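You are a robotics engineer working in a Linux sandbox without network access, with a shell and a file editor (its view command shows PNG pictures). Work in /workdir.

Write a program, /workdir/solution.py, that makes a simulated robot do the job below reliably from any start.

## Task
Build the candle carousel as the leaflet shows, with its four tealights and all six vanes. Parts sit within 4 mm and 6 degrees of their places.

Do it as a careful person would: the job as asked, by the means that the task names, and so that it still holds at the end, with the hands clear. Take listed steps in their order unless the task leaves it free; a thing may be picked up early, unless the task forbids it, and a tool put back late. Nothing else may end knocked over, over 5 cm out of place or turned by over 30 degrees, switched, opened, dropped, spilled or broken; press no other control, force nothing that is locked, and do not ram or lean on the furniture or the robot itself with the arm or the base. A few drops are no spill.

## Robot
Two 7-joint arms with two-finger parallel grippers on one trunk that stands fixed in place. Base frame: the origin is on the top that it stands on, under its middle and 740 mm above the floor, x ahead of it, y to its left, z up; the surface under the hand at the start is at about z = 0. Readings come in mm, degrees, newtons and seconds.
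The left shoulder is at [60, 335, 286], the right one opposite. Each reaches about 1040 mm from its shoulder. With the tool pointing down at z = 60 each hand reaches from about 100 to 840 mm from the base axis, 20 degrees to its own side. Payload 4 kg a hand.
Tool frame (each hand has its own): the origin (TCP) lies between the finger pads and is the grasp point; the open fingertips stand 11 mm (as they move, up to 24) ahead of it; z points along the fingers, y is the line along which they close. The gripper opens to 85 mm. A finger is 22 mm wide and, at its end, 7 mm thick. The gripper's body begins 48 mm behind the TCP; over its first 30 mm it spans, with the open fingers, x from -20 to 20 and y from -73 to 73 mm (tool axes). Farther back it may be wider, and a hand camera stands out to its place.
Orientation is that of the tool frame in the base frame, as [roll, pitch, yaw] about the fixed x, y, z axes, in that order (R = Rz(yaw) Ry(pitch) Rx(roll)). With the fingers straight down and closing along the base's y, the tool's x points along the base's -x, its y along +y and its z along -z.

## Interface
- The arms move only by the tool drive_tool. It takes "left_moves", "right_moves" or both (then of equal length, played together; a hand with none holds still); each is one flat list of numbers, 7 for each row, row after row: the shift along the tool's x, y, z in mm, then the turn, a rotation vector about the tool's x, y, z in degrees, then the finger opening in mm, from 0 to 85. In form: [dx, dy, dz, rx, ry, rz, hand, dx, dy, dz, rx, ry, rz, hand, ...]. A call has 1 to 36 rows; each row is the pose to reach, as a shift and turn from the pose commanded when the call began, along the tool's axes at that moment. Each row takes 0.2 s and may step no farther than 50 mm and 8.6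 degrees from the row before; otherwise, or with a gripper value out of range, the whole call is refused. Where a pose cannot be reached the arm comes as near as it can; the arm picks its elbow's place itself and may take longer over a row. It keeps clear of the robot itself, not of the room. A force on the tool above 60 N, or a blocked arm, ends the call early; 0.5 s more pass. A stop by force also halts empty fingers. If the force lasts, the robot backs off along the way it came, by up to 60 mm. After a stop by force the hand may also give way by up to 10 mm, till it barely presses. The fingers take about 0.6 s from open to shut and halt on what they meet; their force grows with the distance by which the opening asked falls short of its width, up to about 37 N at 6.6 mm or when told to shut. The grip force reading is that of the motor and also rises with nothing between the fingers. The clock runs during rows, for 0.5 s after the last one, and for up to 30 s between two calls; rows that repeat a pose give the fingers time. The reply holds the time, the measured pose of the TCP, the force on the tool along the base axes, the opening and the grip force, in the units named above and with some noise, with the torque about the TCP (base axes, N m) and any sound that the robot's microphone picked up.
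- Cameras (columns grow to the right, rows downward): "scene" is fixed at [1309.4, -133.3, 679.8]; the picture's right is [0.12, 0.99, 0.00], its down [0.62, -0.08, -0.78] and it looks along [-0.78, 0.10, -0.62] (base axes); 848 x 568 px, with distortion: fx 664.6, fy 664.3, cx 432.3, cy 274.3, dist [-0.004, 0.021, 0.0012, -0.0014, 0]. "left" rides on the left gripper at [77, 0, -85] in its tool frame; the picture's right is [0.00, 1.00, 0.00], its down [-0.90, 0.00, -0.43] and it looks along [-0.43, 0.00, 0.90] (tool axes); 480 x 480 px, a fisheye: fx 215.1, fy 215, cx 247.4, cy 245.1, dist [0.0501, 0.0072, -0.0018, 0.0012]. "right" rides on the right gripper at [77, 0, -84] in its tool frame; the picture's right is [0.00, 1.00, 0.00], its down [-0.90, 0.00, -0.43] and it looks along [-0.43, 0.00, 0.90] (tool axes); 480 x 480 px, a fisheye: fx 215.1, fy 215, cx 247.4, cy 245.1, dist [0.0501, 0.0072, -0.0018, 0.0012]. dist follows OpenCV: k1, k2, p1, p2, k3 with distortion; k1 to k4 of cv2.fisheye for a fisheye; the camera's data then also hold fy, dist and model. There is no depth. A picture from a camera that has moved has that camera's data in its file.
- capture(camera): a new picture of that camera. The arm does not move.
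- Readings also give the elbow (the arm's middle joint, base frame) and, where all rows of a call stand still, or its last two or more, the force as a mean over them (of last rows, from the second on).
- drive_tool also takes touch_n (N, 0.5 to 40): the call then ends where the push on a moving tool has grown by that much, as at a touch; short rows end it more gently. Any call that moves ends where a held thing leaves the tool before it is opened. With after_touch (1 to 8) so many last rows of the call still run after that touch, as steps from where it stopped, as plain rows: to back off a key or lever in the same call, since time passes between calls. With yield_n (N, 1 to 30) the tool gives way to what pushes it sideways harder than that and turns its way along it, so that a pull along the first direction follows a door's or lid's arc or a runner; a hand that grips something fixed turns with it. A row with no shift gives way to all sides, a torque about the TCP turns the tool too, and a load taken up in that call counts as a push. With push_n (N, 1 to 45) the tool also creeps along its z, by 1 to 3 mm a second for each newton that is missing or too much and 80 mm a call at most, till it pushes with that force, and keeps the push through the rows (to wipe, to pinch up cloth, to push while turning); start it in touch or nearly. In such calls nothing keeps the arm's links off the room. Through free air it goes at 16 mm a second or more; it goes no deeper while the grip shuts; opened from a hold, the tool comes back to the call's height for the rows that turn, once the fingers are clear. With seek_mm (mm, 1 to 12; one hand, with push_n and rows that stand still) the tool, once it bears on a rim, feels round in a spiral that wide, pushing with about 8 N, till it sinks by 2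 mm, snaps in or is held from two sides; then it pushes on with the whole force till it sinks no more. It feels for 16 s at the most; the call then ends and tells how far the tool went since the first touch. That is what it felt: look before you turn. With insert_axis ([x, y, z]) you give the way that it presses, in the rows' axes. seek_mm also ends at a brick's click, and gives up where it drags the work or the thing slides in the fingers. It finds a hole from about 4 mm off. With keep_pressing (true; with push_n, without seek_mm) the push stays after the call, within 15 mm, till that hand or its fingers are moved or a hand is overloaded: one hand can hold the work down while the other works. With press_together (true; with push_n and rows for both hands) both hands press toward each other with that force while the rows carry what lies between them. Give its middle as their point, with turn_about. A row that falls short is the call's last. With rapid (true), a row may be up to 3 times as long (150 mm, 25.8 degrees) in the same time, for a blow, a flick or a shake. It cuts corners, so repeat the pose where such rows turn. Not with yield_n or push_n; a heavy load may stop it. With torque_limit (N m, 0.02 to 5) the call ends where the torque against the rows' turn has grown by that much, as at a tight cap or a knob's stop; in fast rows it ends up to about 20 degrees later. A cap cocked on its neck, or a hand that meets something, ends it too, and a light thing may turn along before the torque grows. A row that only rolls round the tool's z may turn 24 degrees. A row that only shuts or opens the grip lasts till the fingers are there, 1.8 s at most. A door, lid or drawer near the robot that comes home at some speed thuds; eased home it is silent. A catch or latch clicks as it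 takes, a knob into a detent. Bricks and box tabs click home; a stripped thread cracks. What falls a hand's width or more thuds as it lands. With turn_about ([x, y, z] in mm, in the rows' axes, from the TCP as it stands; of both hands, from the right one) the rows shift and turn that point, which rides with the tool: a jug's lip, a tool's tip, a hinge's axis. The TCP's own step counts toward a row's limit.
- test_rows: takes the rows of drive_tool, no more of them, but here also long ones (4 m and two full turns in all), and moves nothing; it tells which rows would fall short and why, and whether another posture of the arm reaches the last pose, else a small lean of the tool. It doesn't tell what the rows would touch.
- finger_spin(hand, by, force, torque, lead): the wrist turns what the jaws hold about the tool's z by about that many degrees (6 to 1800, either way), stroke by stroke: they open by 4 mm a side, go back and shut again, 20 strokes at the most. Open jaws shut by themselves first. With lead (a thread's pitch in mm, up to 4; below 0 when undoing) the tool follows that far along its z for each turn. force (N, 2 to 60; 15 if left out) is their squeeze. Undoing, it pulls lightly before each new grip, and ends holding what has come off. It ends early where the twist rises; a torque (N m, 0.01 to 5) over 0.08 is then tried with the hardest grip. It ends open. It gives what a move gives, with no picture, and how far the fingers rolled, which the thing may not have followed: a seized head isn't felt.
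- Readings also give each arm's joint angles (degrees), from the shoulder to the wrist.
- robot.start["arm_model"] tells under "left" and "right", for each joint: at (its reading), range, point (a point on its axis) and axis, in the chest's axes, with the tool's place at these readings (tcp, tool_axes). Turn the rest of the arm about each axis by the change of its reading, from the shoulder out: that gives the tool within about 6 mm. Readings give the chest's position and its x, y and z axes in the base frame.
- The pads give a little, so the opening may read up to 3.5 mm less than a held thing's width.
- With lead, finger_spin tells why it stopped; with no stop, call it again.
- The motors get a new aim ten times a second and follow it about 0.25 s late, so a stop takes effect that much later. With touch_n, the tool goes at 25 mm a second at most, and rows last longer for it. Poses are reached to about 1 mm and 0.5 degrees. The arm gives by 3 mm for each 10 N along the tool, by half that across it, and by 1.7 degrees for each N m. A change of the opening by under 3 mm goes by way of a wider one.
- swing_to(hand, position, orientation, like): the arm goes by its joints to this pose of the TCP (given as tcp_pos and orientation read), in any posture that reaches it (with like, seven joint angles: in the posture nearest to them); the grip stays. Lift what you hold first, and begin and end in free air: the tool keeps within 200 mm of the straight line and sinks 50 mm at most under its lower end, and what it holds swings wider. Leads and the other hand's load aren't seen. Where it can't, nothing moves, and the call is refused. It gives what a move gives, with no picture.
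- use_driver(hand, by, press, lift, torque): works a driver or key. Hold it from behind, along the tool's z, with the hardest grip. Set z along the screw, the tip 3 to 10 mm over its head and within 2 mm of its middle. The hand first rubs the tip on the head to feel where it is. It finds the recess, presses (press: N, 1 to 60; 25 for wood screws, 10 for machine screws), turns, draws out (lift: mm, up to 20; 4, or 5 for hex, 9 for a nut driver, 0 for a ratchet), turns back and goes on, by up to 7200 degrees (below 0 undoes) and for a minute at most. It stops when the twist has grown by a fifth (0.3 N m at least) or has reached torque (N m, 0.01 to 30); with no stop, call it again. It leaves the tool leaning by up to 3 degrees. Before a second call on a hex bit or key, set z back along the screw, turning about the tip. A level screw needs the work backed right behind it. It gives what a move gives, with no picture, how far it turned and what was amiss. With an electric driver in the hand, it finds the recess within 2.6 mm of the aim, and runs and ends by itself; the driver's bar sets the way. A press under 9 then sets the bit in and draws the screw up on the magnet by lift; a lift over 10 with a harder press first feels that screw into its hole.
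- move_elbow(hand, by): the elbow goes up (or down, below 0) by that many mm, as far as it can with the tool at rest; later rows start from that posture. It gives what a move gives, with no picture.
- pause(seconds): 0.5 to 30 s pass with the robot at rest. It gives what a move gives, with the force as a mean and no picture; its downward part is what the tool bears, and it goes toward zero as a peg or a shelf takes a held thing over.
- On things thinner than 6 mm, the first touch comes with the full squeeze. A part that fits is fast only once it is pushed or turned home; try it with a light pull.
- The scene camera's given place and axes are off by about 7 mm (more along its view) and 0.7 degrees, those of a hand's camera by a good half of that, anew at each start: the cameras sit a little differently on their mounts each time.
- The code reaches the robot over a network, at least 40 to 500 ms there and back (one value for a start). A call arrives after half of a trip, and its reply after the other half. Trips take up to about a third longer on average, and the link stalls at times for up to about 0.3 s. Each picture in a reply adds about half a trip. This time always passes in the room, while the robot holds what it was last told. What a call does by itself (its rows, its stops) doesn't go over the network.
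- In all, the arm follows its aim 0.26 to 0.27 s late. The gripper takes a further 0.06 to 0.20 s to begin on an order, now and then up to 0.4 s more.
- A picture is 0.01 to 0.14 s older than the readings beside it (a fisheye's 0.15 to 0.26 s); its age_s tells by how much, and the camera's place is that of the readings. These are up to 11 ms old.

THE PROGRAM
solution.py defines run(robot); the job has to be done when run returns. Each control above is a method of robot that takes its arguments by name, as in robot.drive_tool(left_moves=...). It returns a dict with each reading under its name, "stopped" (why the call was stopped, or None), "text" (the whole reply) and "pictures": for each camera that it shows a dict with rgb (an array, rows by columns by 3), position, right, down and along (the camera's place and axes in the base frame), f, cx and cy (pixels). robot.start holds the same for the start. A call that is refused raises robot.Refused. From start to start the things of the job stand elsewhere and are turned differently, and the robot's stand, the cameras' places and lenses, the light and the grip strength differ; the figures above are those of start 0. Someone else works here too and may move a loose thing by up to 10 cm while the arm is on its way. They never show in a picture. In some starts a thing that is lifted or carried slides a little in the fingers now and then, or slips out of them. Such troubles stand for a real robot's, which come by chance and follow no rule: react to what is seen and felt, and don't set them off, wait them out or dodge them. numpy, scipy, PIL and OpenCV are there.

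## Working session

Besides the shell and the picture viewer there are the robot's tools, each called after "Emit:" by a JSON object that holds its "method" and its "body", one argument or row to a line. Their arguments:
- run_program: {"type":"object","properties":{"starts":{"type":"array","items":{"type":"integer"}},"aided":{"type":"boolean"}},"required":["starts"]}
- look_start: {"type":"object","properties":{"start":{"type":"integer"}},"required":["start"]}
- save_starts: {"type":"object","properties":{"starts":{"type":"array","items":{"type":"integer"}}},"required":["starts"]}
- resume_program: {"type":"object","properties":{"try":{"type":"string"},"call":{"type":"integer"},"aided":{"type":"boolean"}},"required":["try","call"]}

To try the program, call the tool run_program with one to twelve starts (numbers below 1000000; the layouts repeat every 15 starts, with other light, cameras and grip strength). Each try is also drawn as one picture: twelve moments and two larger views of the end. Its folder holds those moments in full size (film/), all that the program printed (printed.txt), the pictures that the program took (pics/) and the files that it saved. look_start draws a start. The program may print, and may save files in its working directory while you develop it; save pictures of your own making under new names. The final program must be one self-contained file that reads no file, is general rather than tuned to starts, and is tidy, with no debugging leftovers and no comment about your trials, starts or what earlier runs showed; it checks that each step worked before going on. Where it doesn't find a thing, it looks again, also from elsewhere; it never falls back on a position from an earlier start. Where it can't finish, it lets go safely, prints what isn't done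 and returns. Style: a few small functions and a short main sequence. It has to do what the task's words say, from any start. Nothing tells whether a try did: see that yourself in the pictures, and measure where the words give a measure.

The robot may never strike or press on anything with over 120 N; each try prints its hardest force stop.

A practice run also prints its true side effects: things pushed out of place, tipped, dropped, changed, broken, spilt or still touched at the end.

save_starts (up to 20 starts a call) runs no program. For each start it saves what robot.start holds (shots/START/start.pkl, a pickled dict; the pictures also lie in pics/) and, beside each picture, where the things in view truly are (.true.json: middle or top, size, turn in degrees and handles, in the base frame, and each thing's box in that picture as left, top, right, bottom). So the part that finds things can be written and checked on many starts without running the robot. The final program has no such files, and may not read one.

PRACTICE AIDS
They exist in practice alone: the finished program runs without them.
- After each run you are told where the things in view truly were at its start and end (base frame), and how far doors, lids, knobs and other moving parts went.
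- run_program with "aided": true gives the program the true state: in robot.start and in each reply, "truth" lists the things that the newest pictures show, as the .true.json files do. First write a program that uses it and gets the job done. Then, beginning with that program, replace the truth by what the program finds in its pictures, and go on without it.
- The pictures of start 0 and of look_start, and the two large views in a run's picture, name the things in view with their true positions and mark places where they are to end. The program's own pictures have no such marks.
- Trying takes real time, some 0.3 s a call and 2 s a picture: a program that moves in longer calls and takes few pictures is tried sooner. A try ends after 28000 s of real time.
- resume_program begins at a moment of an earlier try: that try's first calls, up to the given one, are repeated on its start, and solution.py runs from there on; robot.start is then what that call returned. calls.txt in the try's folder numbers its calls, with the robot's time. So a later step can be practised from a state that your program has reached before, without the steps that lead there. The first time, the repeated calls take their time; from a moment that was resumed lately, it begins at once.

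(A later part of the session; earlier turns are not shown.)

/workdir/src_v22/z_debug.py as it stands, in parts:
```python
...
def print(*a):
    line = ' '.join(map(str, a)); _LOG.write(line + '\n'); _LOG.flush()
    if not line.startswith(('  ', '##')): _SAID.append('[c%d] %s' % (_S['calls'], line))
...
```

Emit:
{"method": "run_program", "body": {
  "starts": [1501,1502,1503,1505,1506,1507,1509,1510,1511,1513]
}}

```text
start 1501: the program ran to its end; ended at 1094 s after 589 calls; force stops 0; side effects: none; picture: runs/026_start1501/film.png
truly, at the start (base frame, mm): carousel base middle [517.0, 12.0, 21.0], turned 133.0 degrees; carousel vane middle [800.0, -122.0, 22.0], turned -37.0 degrees; carousel vane middle [772.0, -159.0, 22.0], turned -37.0 degrees; carousel vane middle [745.0, -195.0, 22.0], turned -37.0 degrees; carousel vane middle [717.0, -232.0, 22.0], turned -37.0 degrees; carousel vane middle [689.0, -269.0, 22.0], turned -37.0 degrees; carousel vane middle [661.0, -305.0, 22.0], turned -37.0 degrees; carousel tealight middle [705.0, -63.0, 17.0], turned 143.0 degrees; carousel tealight middle [663.0, -118.0, 17.0], turned 143.0 degrees; carousel tealight middle [621.0, -174.0, 17.0], turned 143.0 degrees; carousel tealight middle [578.0, -230.0, 17.0], turned 143.0 degrees; carousel post middle [147.0, 236.0, 81.0], turned 128.0 degrees; carousel post middle [206.0, 282.0, 81.0], turned 128.0 degrees; carousel spindle middle [206.0, 168.0, 96.0], turned 128.0 degrees; carousel bridge middle [370.0, 193.0, 27.0], turned -142.0 degrees; carousel hub middle [320.0, 281.0, 32.0], turned 128.0 degrees
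truly, at the end (base frame, mm): carousel base middle [517.0, 12.0, 21.0], turned 133.0 degrees; carousel vane middle [581.0, 32.0, 192.0], turned 17.0 degrees; carousel vane middle [454.0, -8.0, 192.0], turned -163.0 degrees; carousel vane middle [532.0, 77.0, 192.0], turned 77.0 degrees; carousel vane middle [503.0, -53.0, 192.0], turned -103.0 degrees; carousel vane middle [469.0, 57.0, 192.0], turned 137.0 degrees; carousel vane middle [567.0, -34.0, 192.0], turned -43.0 degrees; carousel tealight middle [508.0, -64.0, 28.0], turned -24.0 degrees; carousel tealight middle [526.0, 88.0, 28.0], turned -9.0 degrees; carousel tealight middle [593.0, 15.0, 28.0], turned 21.0 degrees; carousel tealight middle [442.0, 8.0, 28.0], turned 29.0 degrees; carousel post middle [478.0, 54.0, 92.0], turned -40.0 degrees; carousel post middle [557.0, -30.0, 92.0], turned -11.0 degrees; carousel spindle middle [518.0, 12.0, 107.0], turned -83.0 degrees; carousel bridge middle [518.0, 12.0, 154.0], turned -47.0 degrees; carousel hub middle [518.0, 12.0, 195.0], turned -163.0 degrees
the tealight is not where it was

start 1502: the program ran to its end; ended at 1617 s after 747 calls; force stops 0; side effects: none; picture: runs/026_start1502/film.png
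truly, at the start (base frame, mm): carousel base middle [494.0, -39.0, 21.0], turned 133.0 degrees; carousel vane middle [822.0, -198.0, 22.0], turned -42.0 degrees; carousel vane middle [791.0, -232.0, 22.0], turned -42.0 degrees; carousel vane middle [760.0, -266.0, 22.0], turned -42.0 degrees; carousel vane middle [729.0, -300.0, 22.0], turned -42.0 degrees; carousel vane middle [699.0, -334.0, 22.0], turned -42.0 degrees; carousel vane middle [668.0, -368.0, 22.0], turned -42.0 degrees; carousel tealight middle [733.0, -130.0, 17.0], turned 138.0 degrees; carousel tealight middle [686.0, -182.0, 17.0], turned 138.0 degrees; carousel tealight middle [639.0, -234.0, 17.0], turned 138.0 degrees; carousel tealight middle [592.0, -286.0, 17.0], turned 138.0 degrees; carousel post middle [172.0, 154.0, 81.0], turned 151.0 degrees; carousel post middle [209.0, 219.0, 81.0], turned 151.0 degrees; carousel spindle middle [253.0, 114.0, 96.0], turned 151.0 degrees; carousel bridge middle [394.0, 201.0, 27.0], turned -119.0 degrees; carousel hub middle [315.0, 263.0, 32.0], turned 151.0 degrees
truly, at the end (base frame, mm): carousel base middle [494.0, -39.0, 21.0], turned 133.0 degrees; carousel vane middle [437.0, -4.0, 192.0], turned 148.0 degrees; carousel vane middle [551.0, -74.0, 192.0], turned -32.0 degrees; carousel vane middle [435.0, -70.0, 192.0], turned -152.0 degrees; carousel vane middle [553.0, -7.0, 192.0], turned 28.0 degrees; carousel vane middle [496.0, 28.0, 192.0], turned 88.0 degrees; carousel vane middle [492.0, -106.0, 192.0], turned -92.0 degrees; carousel tealight middle [484.0, -114.0, 28.0], turned 1.0 degrees; carousel tealight middle [503.0, 36.0, 28.0], turned -179.0 degrees; carousel tealight middle [418.0, -42.0, 28.0], turned -163.0 degrees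; carousel tealight middle [570.0, -34.0, 28.0], turned -163.0 degrees; carousel post middle [533.0, -81.0, 92.0], turned -77.0 degrees; carousel post middle [454.0, 3.0, 92.0], turned -47.0 degrees; carousel spindle middle [494.0, -39.0, 107.0], turned -76.0 degrees; carousel bridge middle [494.0, -40.0, 154.0], turned 133.0 degrees; carousel hub middle [494.0, -39.0, 195.0], turned -32.0 degrees
the vane slipped out of the fingers
the fingers met something beside the vane
the fingers met something beside the vane
the fingers met something beside the vane

start 1503: the program ran to its end; ended at 914 s after 520 calls; force stops 0; side effects: none; picture: runs/026_start1503/film.png
truly, at the start (base frame, mm): carousel base middle [473.0, 6.0, 21.0], turned 162.0 degrees; carousel vane middle [835.0, -205.0, 22.0], turned -40.0 degrees; carousel vane middle [806.0, -240.0, 22.0], turned -40.0 degrees; carousel vane middle [776.0, -275.0, 22.0], turned -40.0 degrees; carousel vane middle [746.0, -311.0, 22.0], turned -40.0 degrees; carousel vane middle [717.0, -346.0, 22.0], turned -40.0 degrees; carousel vane middle [687.0, -381.0, 22.0], turned -40.0 degrees; carousel tealight middle [743.0, -141.0, 17.0], turned 140.0 degrees; carousel tealight middle [698.0, -195.0, 17.0], turned 140.0 degrees; carousel tealight middle [653.0, -248.0, 17.0], turned 140.0 degrees; carousel tealight middle [608.0, -302.0, 17.0], turned 140.0 degrees; carousel post middle [137.0, 240.0, 81.0], turned 124.0 degrees; carousel post middle [199.0, 282.0, 81.0], turned 124.0 degrees; carousel spindle middle [191.0, 168.0, 96.0], turned 124.0 degrees; carousel bridge middle [356.0, 183.0, 27.0], turned -146.0 degrees; carousel hub middle [313.0, 274.0, 32.0], turned 124.0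 degrees
truly, at the end (base frame, mm): carousel base middle [473.0, 6.0, 21.0], turned 162.0 degrees; carousel vane middle [411.0, 30.0, 192.0], turned 159.0 degrees; carousel vane middle [535.0, -17.0, 192.0], turned -21.0 degrees; carousel vane middle [422.0, -36.0, 192.0], turned -141.0 degrees; carousel vane middle [525.0, 48.0, 192.0], turned 39.0 degrees; carousel vane middle [462.0, 72.0, 192.0], turned 99.0 degrees; carousel vane middle [484.0, -59.0, 192.0], turned -81.0 degrees; carousel tealight middle [445.0, 77.0, 28.0], turned 151.0 degrees; carousel tealight middle [501.0, -65.0, 28.0], turned -163.0 degrees; carousel tealight middle [408.0, -34.0, 28.0], turned -43.0 degrees; carousel tealight middle [537.0, 45.0, 28.0], turned 137.0 degrees; carousel post middle [418.0, 25.0, 92.0], turned -45.0 degrees; carousel post middle [528.0, -12.0, 92.0], turned -45.0 degrees; carousel spindle middle [473.0, 6.0, 107.0], turned -45.0 degrees; carousel bridge middle [473.0, 7.0, 154.0], turned -19.0 degrees; carousel hub middle [473.0, 6.0, 195.0], turned -141.0 degrees

start 1505: the program ran to its end; ended at 1320 s after 706 calls; force stops 0; side effects: none; picture: runs/026_start1505/film.png
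truly, at the start (base frame, mm): carousel base middle [468.0, -15.0, 21.0], turned 123.0 degrees; carousel vane middle [823.0, -172.0, 22.0], turned -38.0 degrees; carousel vane middle [795.0, -208.0, 22.0], turned -38.0 degrees; carousel vane middle [767.0, -245.0, 22.0], turned -38.0 degrees; carousel vane middle [739.0, -281.0, 22.0], turned -38.0 degrees; carousel vane middle [711.0, -318.0, 22.0], turned -38.0 degrees; carousel vane middle [682.0, -354.0, 22.0], turned -38.0 degrees; carousel tealight middle [729.0, -112.0, 17.0], turned 142.0 degrees; carousel tealight middle [686.0, -167.0, 17.0], turned 142.0 degrees; carousel tealight middle [643.0, -223.0, 17.0], turned 142.0 degrees; carousel tealight middle [600.0, -278.0, 17.0], turned 142.0 degrees; carousel post middle [100.0, 226.0, 81.0], turned 133.0 degrees; carousel post middle [155.0, 277.0, 81.0], turned 133.0 degrees; carousel spindle middle [166.0, 164.0, 96.0], turned 133.0 degrees; carousel bridge middle [326.0, 205.0, 27.0], turned -137.0 degrees; carousel hub middle [269.0, 288.0, 32.0], turned 133.0 degrees
truly, at the end (base frame, mm): carousel base middle [468.0, -15.0, 21.0], turned 123.0 degrees; carousel vane middle [408.0, 13.0, 192.0], turned 155.0 degrees; carousel vane middle [529.0, -43.0, 192.0], turned -25.0 degrees; carousel vane middle [414.0, -53.0, 192.0], turned -145.0 degrees; carousel vane middle [522.0, 24.0, 192.0], turned 35.0 degrees; carousel vane middle [474.0, -81.0, 192.0], turned -85.0 degrees; carousel vane middle [462.0, 51.0, 192.0], turned 95.0 degrees; carousel tealight middle [393.0, -5.0, 28.0], turned -169.0 degrees; carousel tealight middle [446.0, -87.0, 28.0], turned -5.0 degrees; carousel tealight middle [543.0, -25.0, 28.0], turned 170.0 degrees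; carousel tealight middle [490.0, 57.0, 28.0], turned 161.0 degrees; carousel post middle [499.0, -64.0, 92.0], turned -103.0 degrees; carousel post middle [436.0, 34.0, 92.0], turned -12.0 degrees; carousel spindle middle [468.0, -15.0, 107.0], turned -29.0 degrees; carousel bridge middle [468.0, -16.0, 154.0], turned -57.0 degrees; carousel hub middle [468.0, -15.0, 195.0], turned -25.0 degrees
the tealight is not where it was
the bridge slipped out of the fingers

start 1506: the program ran to its end; ended at 1144 s after 591 calls; force stops 0; side effects: none; picture: runs/026_start1506/film.png
truly, at the start (base frame, mm): carousel base middle [534.0, 25.0, 21.0], turned 137.0 degrees; carousel vane middle [836.0, -213.0, 22.0], turned -48.0 degrees; carousel vane middle [802.0, -244.0, 22.0], turned -48.0 degrees; carousel vane middle [768.0, -275.0, 22.0], turned -48.0 degrees; carousel vane middle [734.0, -306.0, 22.0], turned -48.0 degrees; carousel vane middle [700.0, -337.0, 22.0], turned -48.0 degrees; carousel vane middle [666.0, -368.0, 22.0], turned -48.0 degrees; carousel tealight middle [754.0, -137.0, 17.0], turned 132.0 degrees; carousel tealight middle [702.0, -184.0, 17.0], turned 132.0 degrees; carousel tealight middle [650.0, -231.0, 17.0], turned 132.0 degrees; carousel tealight middle [598.0, -278.0, 17.0], turned 132.0 degrees; carousel post middle [139.0, 209.0, 81.0], turned 140.0 degrees; carousel post middle [188.0, 267.0, 81.0], turned 140.0 degrees; carousel spindle middle [211.0, 155.0, 96.0], turned 140.0 degrees; carousel bridge middle [366.0, 214.0, 27.0], turned -130.0 degrees; carousel hub middle [299.0, 290.0, 32.0], turned 140.0 degrees
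truly, at the end (base frame, mm): carousel base middle [534.0, 25.0, 21.0], turned 137.0 degrees; carousel vane middle [593.0, -6.0, 192.0], turned -27.0 degrees; carousel vane middle [475.0, 56.0, 192.0], turned 153.0 degrees; carousel vane middle [537.0, -42.0, 192.0], turned -87.0 degrees; carousel vane middle [531.0, 91.0, 192.0], turned 93.0 degrees; carousel vane middle [478.0, -11.0, 192.0], turned -147.0 degrees; carousel vane middle [590.0, 61.0, 192.0], turned 33.0 degrees; carousel tealight middle [538.0, 101.0, 28.0], turned -1.0 degrees; carousel tealight middle [530.0, -50.0, 28.0], turned -16.0 degrees; carousel tealight middle [459.0, 16.0, 28.0], turned -155.0 degrees; carousel tealight middle [609.0, 35.0, 28.0], turned 14.0 degrees; carousel post middle [576.0, -14.0, 92.0], turned -83.0 degrees; carousel post middle [491.0, 65.0, 92.0], turned -9.0 degrees; carousel spindle middle [534.0, 25.0, 107.0], turned 8.0 degrees; carousel bridge middle [534.0, 25.0, 154.0], turned -43.0 degrees; carousel hub middle [534.0, 25.0, 195.0], turned -27.0 degrees
the tealight is not where it was

start 1507: the program ran to its end; ended at 1022 s after 592 calls; force stops 0; side effects: none; picture: runs/026_start1507/film.png
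truly, at the start (base frame, mm): carousel base middle [492.0, -21.0, 21.0], turned 136.0 degrees; carousel vane middle [808.0, -141.0, 22.0], turned -37.0 degrees; carousel vane middle [781.0, -177.0, 22.0], turned -37.0 degrees; carousel vane middle [753.0, -214.0, 22.0], turned -37.0 degrees; carousel vane middle [725.0, -251.0, 22.0], turned -37.0 degrees; carousel vane middle [698.0, -288.0, 22.0], turned -37.0 degrees; carousel vane middle [670.0, -325.0, 22.0], turned -37.0 degrees; carousel tealight middle [713.0, -82.0, 17.0], turned 143.0 degrees; carousel tealight middle [671.0, -138.0, 17.0], turned 143.0 degrees; carousel tealight middle [629.0, -194.0, 17.0], turned 143.0 degrees; carousel tealight middle [587.0, -250.0, 17.0], turned 143.0 degrees; carousel post middle [178.0, 221.0, 81.0], turned 124.0 degrees; carousel post middle [240.0, 263.0, 81.0], turned 124.0 degrees; carousel spindle middle [233.0, 149.0, 96.0], turned 124.0 degrees; carousel bridge middle [398.0, 163.0, 27.0], turned -146.0 degrees; carousel hub middle [354.0, 255.0, 32.0], turned 124.0 degrees
truly, at the end (base frame, mm): carousel base middle [492.0, -21.0, 21.0], turned 136.0 degrees; carousel vane middle [428.0, -38.0, 192.0], turned -164.0 degrees; carousel vane middle [556.0, -2.0, 192.0], turned 16.0 degrees; carousel vane middle [444.0, 26.0, 192.0], turned 136.0 degrees; carousel vane middle [539.0, -67.0, 192.0], turned -44.0 degrees; carousel vane middle [475.0, -85.0, 192.0], turned -104.0 degrees; carousel vane middle [509.0, 44.0, 192.0], turned 76.0 degrees; carousel tealight middle [487.0, -96.0, 28.0], turned -156.0 degrees; carousel tealight middle [496.0, 55.0, 28.0], turned 9.0 degrees; carousel tealight middle [416.0, -29.0, 28.0], turned 24.0 degrees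; carousel tealight middle [568.0, -13.0, 28.0], turned -156.0 degrees; carousel post middle [450.0, 20.0, 92.0], turned -41.0 degrees; carousel post middle [533.0, -61.0, 92.0], turned -41.0 degrees; carousel spindle middle [492.0, -20.0, 107.0], turned -100.0 degrees; carousel bridge middle [492.0, -20.0, 154.0], turned 136.0 degrees; carousel hub middle [492.0, -20.0, 195.0], turned -164.0 degrees

start 1509: the program ran to its end; ended at 1017 s after 575 calls; force stops 0; side effects: none; picture: runs/026_start1509/film.png
truly, at the start (base frame, mm): carousel base middle [477.0, 32.0, 21.0], turned 163.0 degrees; carousel vane middle [811.0, -153.0, 22.0], turned -41.0 degrees; carousel vane middle [781.0, -188.0, 22.0], turned -41.0 degrees; carousel vane middle [750.0, -222.0, 22.0], turned -41.0 degrees; carousel vane middle [720.0, -257.0, 22.0], turned -41.0 degrees; carousel vane middle [690.0, -292.0, 22.0], turned -41.0 degrees; carousel vane middle [660.0, -327.0, 22.0], turned -41.0 degrees; carousel tealight middle [720.0, -87.0, 17.0], turned 139.0 degrees; carousel tealight middle [674.0, -140.0, 17.0], turned 139.0 degrees; carousel tealight middle [628.0, -193.0, 17.0], turned 139.0 degrees; carousel tealight middle [582.0, -246.0, 17.0], turned 139.0 degrees; carousel post middle [70.0, 199.0, 81.0], turned 135.0 degrees; carousel post middle [123.0, 252.0, 81.0], turned 135.0 degrees; carousel spindle middle [137.0, 139.0, 96.0], turned 135.0 degrees; carousel bridge middle [296.0, 186.0, 27.0], turned -135.0 degrees; carousel hub middle [236.0, 267.0, 32.0], turned 135.0 degrees
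truly, at the end (base frame, mm): carousel base middle [477.0, 32.0, 21.0], turned 163.0 degrees; carousel vane middle [421.0, 68.0, 192.0], turned 146.0 degrees; carousel vane middle [532.0, -6.0, 192.0], turned -34.0 degrees; carousel vane middle [417.0, 2.0, 192.0], turned -154.0 degrees; carousel vane middle [537.0, 61.0, 192.0], turned 26.0 degrees; carousel vane middle [481.0, 98.0, 192.0], turned 86.0 degrees; carousel vane middle [473.0, -35.0, 192.0], turned -94.0 degrees; carousel tealight middle [448.0, 102.0, 28.0], turned 16.0 degrees; carousel tealight middle [506.0, -38.0, 28.0], turned 155.0 degrees; carousel tealight middle [541.0, 73.0, 28.0], turned -43.0 degrees; carousel tealight middle [413.0, -9.0, 28.0], turned -28.0 degrees; carousel post middle [532.0, 14.0, 92.0], turned 28.0 degrees; carousel post middle [421.0, 49.0, 92.0], turned -17.0 degrees; carousel spindle middle [477.0, 31.0, 107.0], turned -66.0 degrees; carousel bridge middle [477.0, 32.0, 154.0], turned 163.0 degrees; carousel hub middle [477.0, 31.0, 195.0], turned -34.0 degrees

start 1510: the program ran to its end; ended at 965 s after 530 calls; force stops 0; side effects: none; picture: runs/026_start1510/film.png
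truly, at the start (base frame, mm): carousel base middle [444.0, 19.0, 21.0], turned 102.0 degrees; carousel vane middle [826.0, -182.0, 22.0], turned -45.0 degrees; carousel vane middle [794.0, -215.0, 22.0], turned -45.0 degrees; carousel vane middle [762.0, -248.0, 22.0], turned -45.0 degrees; carousel vane middle [729.0, -280.0, 22.0], turned -45.0 degrees; carousel vane middle [697.0, -313.0, 22.0], turned -45.0 degrees; carousel vane middle [664.0, -346.0, 22.0], turned -45.0 degrees; carousel tealight middle [740.0, -111.0, 17.0], turned 135.0 degrees; carousel tealight middle [691.0, -160.0, 17.0], turned 135.0 degrees; carousel tealight middle [642.0, -210.0, 17.0], turned 135.0 degrees; carousel tealight middle [592.0, -260.0, 17.0], turned 135.0 degrees; carousel post middle [133.0, 233.0, 81.0], turned 140.0 degrees; carousel post middle [182.0, 290.0, 81.0], turned 140.0 degrees; carousel spindle middle [205.0, 179.0, 96.0], turned 140.0 degrees; carousel bridge middle [360.0, 238.0, 27.0], turned -130.0 degrees; carousel hub middle [293.0, 314.0, 32.0], turned 140.0 degrees
truly, at the end (base frame, mm): carousel base middle [444.0, 19.0, 21.0], turned 102.0 degrees; carousel vane middle [380.0, 1.0, 192.0], turned -164.0 degrees; carousel vane middle [508.0, 37.0, 192.0], turned 16.0 degrees; carousel vane middle [396.0, 65.0, 192.0], turned 136.0 degrees; carousel vane middle [491.0, -28.0, 192.0], turned -44.0 degrees; carousel vane middle [460.0, 84.0, 192.0], turned 76.0 degrees; carousel vane middle [427.0, -46.0, 192.0], turned -104.0 degrees; carousel tealight middle [377.0, 55.0, 28.0], turned 162.0 degrees; carousel tealight middle [398.0, -41.0, 28.0], turned 171.0 degrees; carousel tealight middle [491.0, 80.0, 28.0], turned 12.0 degrees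; carousel tealight middle [511.0, -16.0, 28.0], turned 163.0 degrees; carousel post middle [432.0, 76.0, 92.0], turned -102.0 degrees; carousel post middle [456.0, -37.0, 92.0], turned -119.0 degrees; carousel spindle middle [444.0, 19.0, 107.0], turned -88.0 degrees; carousel bridge middle [445.0, 19.0, 154.0], turned -78.0 degrees; carousel hub middle [444.0, 19.0, 195.0], turned -164.0 degrees

start 1511: the program ran to its end; ended at 921 s after 559 calls; force stops 0; side effects: none; picture: runs/026_start1511/film.png
truly, at the start (base frame, mm): carousel base middle [509.0, -17.0, 21.0], turned 122.0 degrees; carousel vane middle [834.0, -208.0, 22.0], turned -53.0 degrees; carousel vane middle [797.0, -235.0, 22.0], turned -53.0 degrees; carousel vane middle [760.0, -263.0, 22.0], turned -53.0 degrees; carousel vane middle [723.0, -290.0, 22.0], turned -53.0 degrees; carousel vane middle [686.0, -317.0, 22.0], turned -53.0 degrees; carousel vane middle [649.0, -345.0, 22.0], turned -53.0 degrees; carousel tealight middle [759.0, -124.0, 17.0], turned 127.0 degrees; carousel tealight middle [703.0, -166.0, 17.0], turned 127.0 degrees; carousel tealight middle [647.0, -208.0, 17.0], turned 127.0 degrees; carousel tealight middle [590.0, -249.0, 17.0], turned 127.0 degrees; carousel post middle [182.0, 170.0, 81.0], turned 141.0 degrees; carousel post middle [230.0, 228.0, 81.0], turned 141.0 degrees; carousel spindle middle [255.0, 117.0, 96.0], turned 141.0 degrees; carousel bridge middle [409.0, 178.0, 27.0], turned -129.0 degrees; carousel hub middle [341.0, 253.0, 32.0], turned 141.0 degrees
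truly, at the end (base frame, mm): carousel base middle [509.0, -17.0, 21.0], turned 122.0 degrees; carousel vane middle [576.0, -12.0, 192.0], turned 4.0 degrees; carousel vane middle [443.0, -21.0, 192.0], turned -176.0 degrees; carousel vane middle [539.0, 43.0, 192.0], turned 64.0 degrees; carousel vane middle [480.0, -77.0, 192.0], turned -116.0 degrees; carousel vane middle [472.0, 38.0, 192.0], turned 124.0 degrees; carousel vane middle [546.0, -72.0, 192.0], turned -56.0 degrees; carousel tealight middle [485.0, -89.0, 28.0], turned -37.0 degrees; carousel tealight middle [434.0, -6.0, 28.0], turned -5.0 degrees; carousel tealight middle [584.0, -27.0, 28.0], turned -6.0 degrees; carousel tealight middle [534.0, 55.0, 28.0], turned -22.0 degrees; carousel post middle [539.0, -66.0, 92.0], turned -40.0 degrees; carousel post middle [479.0, 33.0, 92.0], turned -53.0 degrees; carousel spindle middle [509.0, -17.0, 107.0], turned -54.0 degrees; carousel bridge middle [509.0, -18.0, 154.0], turned -58.0 degrees; carousel hub middle [509.0, -17.0, 195.0], turned -116.0 degrees

start 1513: the program ran to its end; ended at 936 s after 563 calls; force stops 0; side effects: none; picture: runs/026_start1513/film.png
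truly, at the start (base frame, mm): carousel base middle [530.0, 5.0, 21.0], turned 135.0 degrees; carousel vane middle [798.0, -143.0, 22.0], turned -29.0 degrees; carousel vane middle [776.0, -183.0, 22.0], turned -29.0 degrees; carousel vane middle [754.0, -223.0, 22.0], turned -29.0 degrees; carousel vane middle [732.0, -264.0, 22.0], turned -29.0 degrees; carousel vane middle [709.0, -304.0, 22.0], turned -29.0 degrees; carousel vane middle [687.0, -344.0, 22.0], turned -29.0 degrees; carousel tealight middle [696.0, -98.0, 17.0], turned 151.0 degrees; carousel tealight middle [662.0, -159.0, 17.0], turned 151.0 degrees; carousel tealight middle [628.0, -220.0, 17.0], turned 151.0 degrees; carousel tealight middle [594.0, -281.0, 17.0], turned 151.0 degrees; carousel post middle [151.0, 193.0, 81.0], turned 147.0 degrees; carousel post middle [192.0, 256.0, 81.0], turned 147.0 degrees; carousel spindle middle [229.0, 148.0, 96.0], turned 147.0 degrees; carousel bridge middle [376.0, 226.0, 27.0], turned -123.0 degrees; carousel hub middle [300.0, 293.0, 32.0], turned 147.0 degrees
truly, at the end (base frame, mm): carousel base middle [530.0, 5.0, 21.0], turned 135.0 degrees; carousel vane middle [472.0, 38.0, 192.0], turned 150.0 degrees; carousel vane middle [587.0, -29.0, 192.0], turned -30.0 degrees; carousel vane middle [530.0, 71.0, 192.0], turned 90.0 degrees; carousel vane middle [529.0, -62.0, 192.0], turned -90.0 degrees; carousel vane middle [472.0, -28.0, 192.0], turned -150.0 degrees; carousel vane middle [587.0, 38.0, 192.0], turned 30.0 degrees; carousel tealight middle [523.0, -71.0, 28.0], turned -9.0 degrees; carousel tealight middle [536.0, 80.0, 28.0], turned -14.0 degrees; carousel tealight middle [605.0, 12.0, 28.0], turned 17.0 degrees; carousel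 tealight middle [454.0, -2.0, 28.0], turned 32.0 degrees; carousel post middle [571.0, -36.0, 92.0], turned -75.0 degrees; carousel post middle [489.0, 45.0, 92.0], turned -15.0 degrees; carousel spindle middle [530.0, 5.0, 107.0], turned -2.0 degrees; carousel bridge middle [530.0, 4.0, 154.0], turned 136.0 degrees; carousel hub middle [530.0, 5.0, 195.0], turned -30.0 degrees
```

```bash
cd /workdir && md5sum solution.py sol_026.py runs/026_start1502/solution.py; ls runs/026_start1502 runs/026_start1501/pics | head -30; for r in runs/026_*; do echo "$r: $(tr '\n' ';' < $r/printed.txt)"; done; head -c 600 runs/026_start1501/calls.txt
```

```text
14a0e413e298a1e2f132fb0e6e0d82c4  solution.py
14a0e413e298a1e2f132fb0e6e0d82c4  sol_026.py
14a0e413e298a1e2f132fb0e6e0d82c4  runs/026_start1502/solution.py
runs/026_start1501/pics:
000_left.json
000_left.png
000_right.json
000_right.png
000_scene.json
000_scene.png
011_left.json
011_left.png
018_left.json
018_left.png
023_left.json
023_left.png
031_left.json
031_left.png
035_left.json
035_left.png
043_left.json
043_left.png
049_left.json
049_left.png
067_left.json
067_left.png
072_right.json
072_right.png
077_right.json
077_right.png
087_right.json
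087_right.png
093_right.json
runs/026_start1501: the tealight is not where it was;
runs/026_start1502: the vane slipped out of the fingers;the fingers met something beside the vane;the fingers met something beside the vane;the fingers met something beside the vane;
runs/026_start1503: 
runs/026_start1505: the tealight is not where it was;the bridge slipped out of the fingers;
runs/026_start1506: the tealight is not where it was;
runs/026_start1507: 
runs/026_start1509: 
runs/026_start1510: 
runs/026_start1511: 
runs/026_start1513: 
1 1.5 s move_elbow
2 1.9 s test_rows
3 4.9 s drive_tool
4 7.0 s move_elbow
5 7.3 s test_rows
6 11.5 s drive_tool
7 12.5 s move_elbow
8 15.9 s drive_tool
9 16.1 s capture
10 22.2 s move_elbow
11 22.7 s test_rows
12 25.7 s drive_tool
13 27.5 s move_elbow
14 27.8 s capture
15 28.4 s test_rows
16 32.6 s drive_tool
17 34.1 s move_elbow
18 34.4 s capture
19 34.9 s test_rows
20 38.1 s drive_tool
21 40.1 s move_elbow
22 41.9 s drive_tool
23 43.4 s move_elbow
24 43.7 s capture
25 44.3 s test_rows
26 48.6 s drive_tool
27 48.8 s capture
28 49.6 s test_rows
29 54.4 s drive_tool
30 57.6 s drive_tool
31 59.
```

View /workdir/runs/026_start1505/film.png

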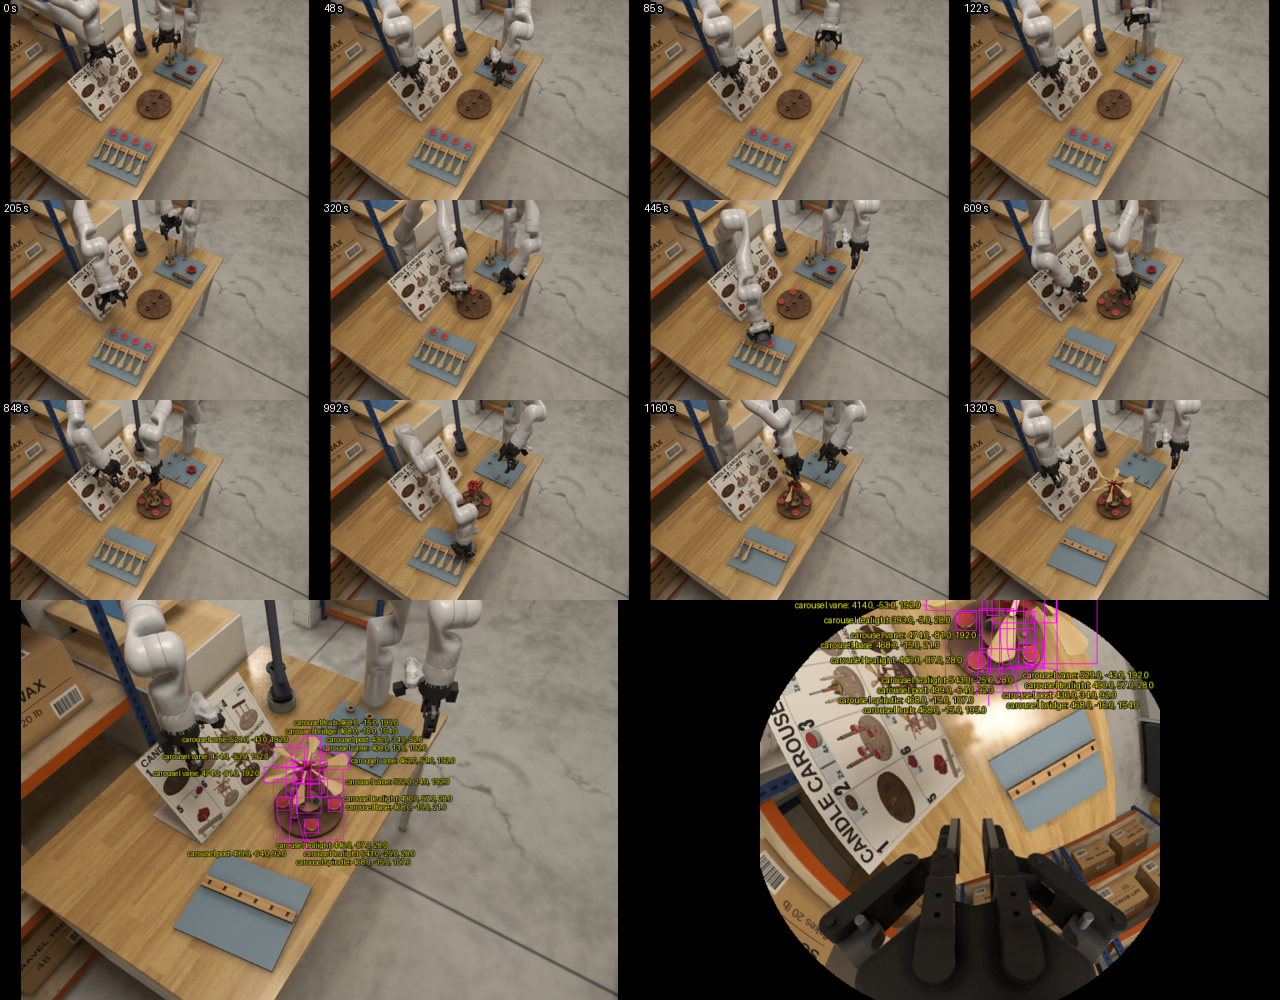

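View /workdir/runs/026_start1502/film.png

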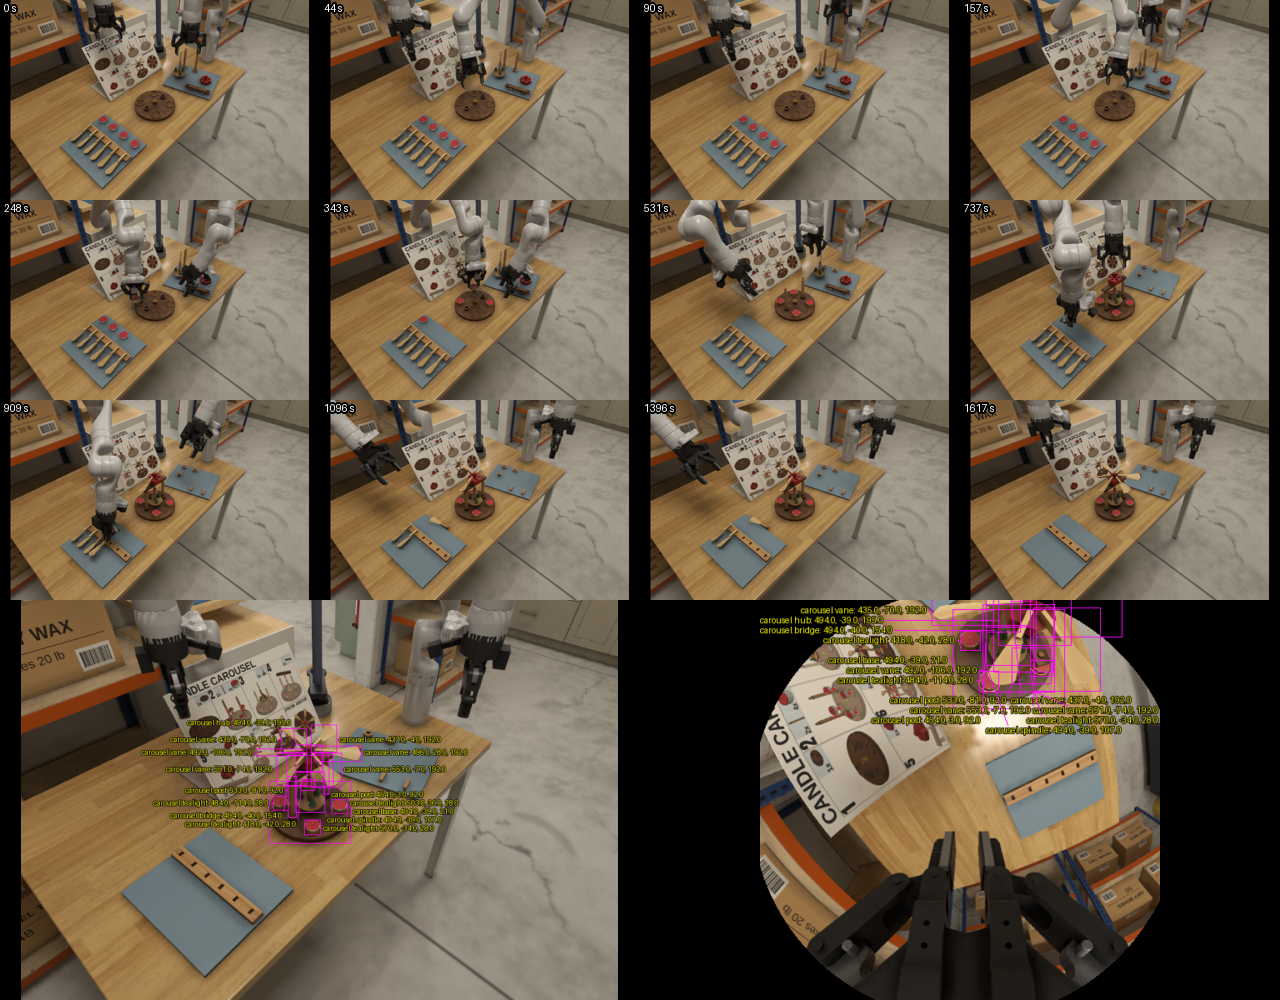

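```bash
cd /workdir && cat > meas.py <<'E'
import numpy as np
# base(x,y,yaw); vanes(x,y,yaw); tealights; posts; spindle; bridge(x,y,yaw); hub(x,y,yaw) - true end values of run 026
D={1501:((517,12,133),[(581,32,17),(454,-8,-163),(532,77,77),(503,-53,-103),(469,57,137),(567,-34,-43)],[(508,-64),(526,88),(593,15),(442,8)],[(478,54),(557,-30)],(518,12),(518,12,-47),(518,12,-163)),
1502:((494,-39,133),[(437,-4,148),(551,-74,-32),(435,-70,-152),(553,-7,28),(496,28,88),(492,-106,-92)],[(484,-114),(503,36),(418,-42),(570,-34)],[(533,-81),(454,3)],(494,-39),(494,-40,133),(494,-39,-32)),
1503:((473,6,162),[(411,30,159),(535,-17,-21),(422,-36,-141),(525,48,39),(462,72,99),(484,-59,-81)],[(445,77),(501,-65),(408,-34),(537,45)],[(418,25),(528,-12)],(473,6),(473,7,-19),(473,6,-141)),
1505:((468,-15,123),[(408,13,155),(529,-43,-25),(414,-53,-145),(522,24,35),(474,-81,-85),(462,51,95)],[(393,-5),(446,-87),(543,-25),(490,57)],[(499,-64),(436,34)],(468,-15),(468,-16,-57),(468,-15,-25)),
1506:((534,25,137),[(593,-6,-27),(475,56,153),(537,-42,-87),(531,91,93),(478,-11,-147),(590,61,33)],[(538,101),(530,-50),(459,16),(609,35)],[(576,-14),(491,65)],(534,25),(534,25,-43),(534,25,-27)),
1507:((492,-21,136),[(428,-38,-164),(556,-2,16),(444,26,136),(539,-67,-44),(475,-85,-104),(509,44,76)],[(487,-96),(496,55),(416,-29),(568,-13)],[(450,20),(533,-61)],(492,-20),(492,-20,136),(492,-20,-164)),
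1509:((477,32,163),[(421,68,146),(532,-6,-34),(417,2,-154),(537,61,26),(481,98,86),(473,-35,-94)],[(448,102),(506,-38),(541,73),(413,-9)],[(532,14),(421,49)],(477,31),(477,32,163),(477,31,-34)),
1510:((444,19,102),[(380,1,-164),(508,37,16),(396,65,136),(491,-28,-44),(460,84,76),(427,-46,-104)],[(377,55),(398,-41),(491,80),(511,-16)],[(432,76),(456,-37)],(444,19),(445,19,-78),(444,19,-164)),
1511:((509,-17,122),[(576,-12,4),(443,-21,-176),(539,43,64),(480,-77,-116),(472,38,124),(546,-72,-56)],[(485,-89),(434,-6),(584,-27),(534,55)],[(539,-66),(479,33)],(509,-17),(509,-18,-58),(509,-17,-116)),
1513:((530,5,135),[(472,38,150),(587,-29,-30),(530,71,90),(529,-62,-90),(472,-28,-150),(587,38,30)],[(523,-71),(536,80),(605,12),(454,-2)],[(571,-36),(489,45)],(530,5),(530,4,136),(530,5,-30))}
u=lambda a:np.array([np.cos(np.radians(a)),np.sin(np.radians(a))]);n=np.linalg.norm;w=lambda a,p:abs((a+p/2)%p-p/2)
for k,(b,V,T,P,s,br,h) in D.items():
    c=np.array(b[:2])
    e=[min(n(c+76*u(b[2]+a)-t) for a in (50,130,230,310)) for t in T]+[min(n(c+58*u(b[2]+a)-p) for a in (0,180)) for p in P]+[n(c-x[:2]) for x in (s,br,h)]+[min(n(h[:2]+66*u(h[2]+a)-v[:2]) for a in range(0,360,60)) for v in V]
    print(k,'worst %.1f mm'%max(e),'worst turn %d deg'%max([w(br[2]-b[2],180)]+[w(v[2]-h[2],60) for v in V]))
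E
python3 meas.py
python3 - <<'E'
import glob,cv2,numpy as np,re
ims=[]
for s in (1501,1505,1506):
    f=sorted(glob.glob('/workdir/runs/026_start%d/pics/*.png'%s))
    seq=[x.split('/')[-1][:-4] for x in f if not x.split('/')[-1].startswith('000')]
    print(s,' '.join(x[:5] for x in seq[14:48]))
E
```

```text
1501 worst 1.2 mm worst turn 0 deg
1502 worst 1.2 mm worst turn 0 deg
1503 worst 1.4 mm worst turn 1 deg
1505 worst 1.2 mm worst turn 0 deg
1506 worst 1.2 mm worst turn 0 deg
1507 worst 1.4 mm worst turn 0 deg
1509 worst 1.3 mm worst turn 0 deg
1510 worst 1.4 mm worst turn 0 deg
1511 worst 1.5 mm worst turn 0 deg
1513 worst 1.4 mm worst turn 1 deg
1501 109_r 116_r 127_r 128_l 135_r 136_l 144_r 155_r 156_l 165_r 166_l 175_r 187_r 188_l 195_r 196_l 201_r 216_r 219_r 229_r 239_r 243_r 251_r 259_r 270_r 271_l 279_r 280_l 291_l 303_l 304_r 315_l 316_r 321_l
1505 129_r 135_r 150_r 151_l 162_r 163_l 167_r 185_r 186_l 194_r 195_l 202_r 214_r 217_r 226_r 234_r 238_r 248_r 259_r 270_r 271_l 281_r 282_l 288_r 297_r 298_l 307_r 308_l 314_l 329_l 330_r 340_l 341_r 347_l
1506 104_r 110_r 122_r 123_l 131_r 132_l 139_r 150_r 151_l 158_r 159_l 164_r 177_r 180_r 185_r 194_r 199_r 208_r 218_r 229_r 230_l 238_r 239_l 245_r 257_r 258_l 265_r 266_l 274_l 285_l 286_r 294_l 296_r 300_l
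```

```bash
cd /workdir && python3 - <<'E'
import glob,cv2,numpy as np
rows=[]
for s,ns in ((1501,(175,201,216)),(1505,(167,202,214)),(1506,(139,164,177))):
    ims=[]
    for n in ns:
        im=cv2.imread('runs/026_start%d/pics/%03d_right.png'%(s,n));im=cv2.resize(im,(360,360));cv2.putText(im,'%d #%d'%(s,n),(4,16),0,.55,(0,255,255),1);ims.append(im)
    rows.append(np.hstack(ims))
cv2.imwrite('v/a.png',np.vstack(rows))
E
```

```text
(no output)
```

View /workdir/v/a.png

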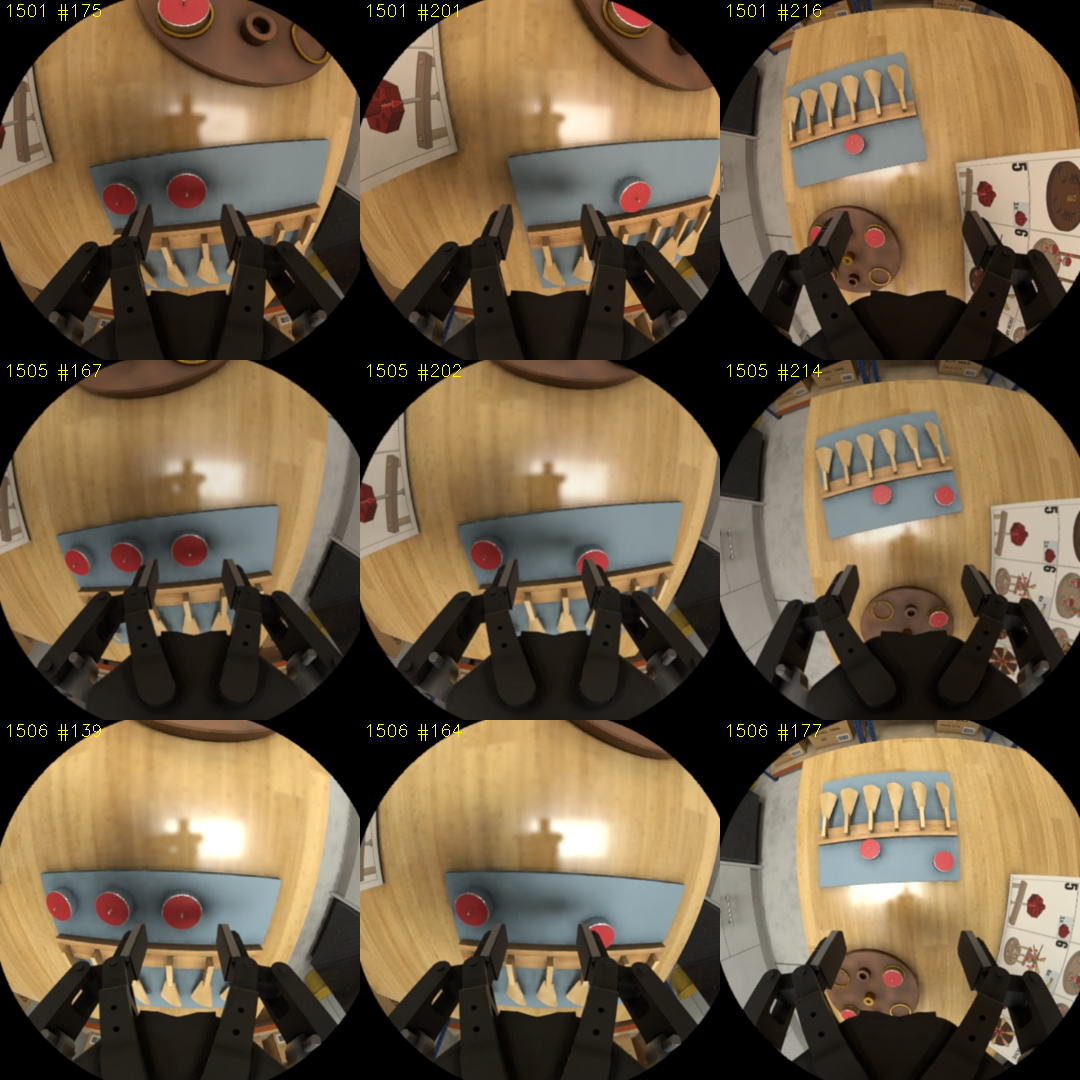

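```bash
cd /workdir && md5sum solution.py sol_026.py && python3 -m py_compile solution.py && echo compiles && wc -l solution.py && grep -nE "open\(|imread|np\.load|pickle|truth|imwrite" solution.py || echo "no file access, no truth use"
```

```text
14a0e413e298a1e2f132fb0e6e0d82c4  solution.py
14a0e413e298a1e2f132fb0e6e0d82c4  sol_026.py
compiles
1600 solution.py
no file access, no truth use
```

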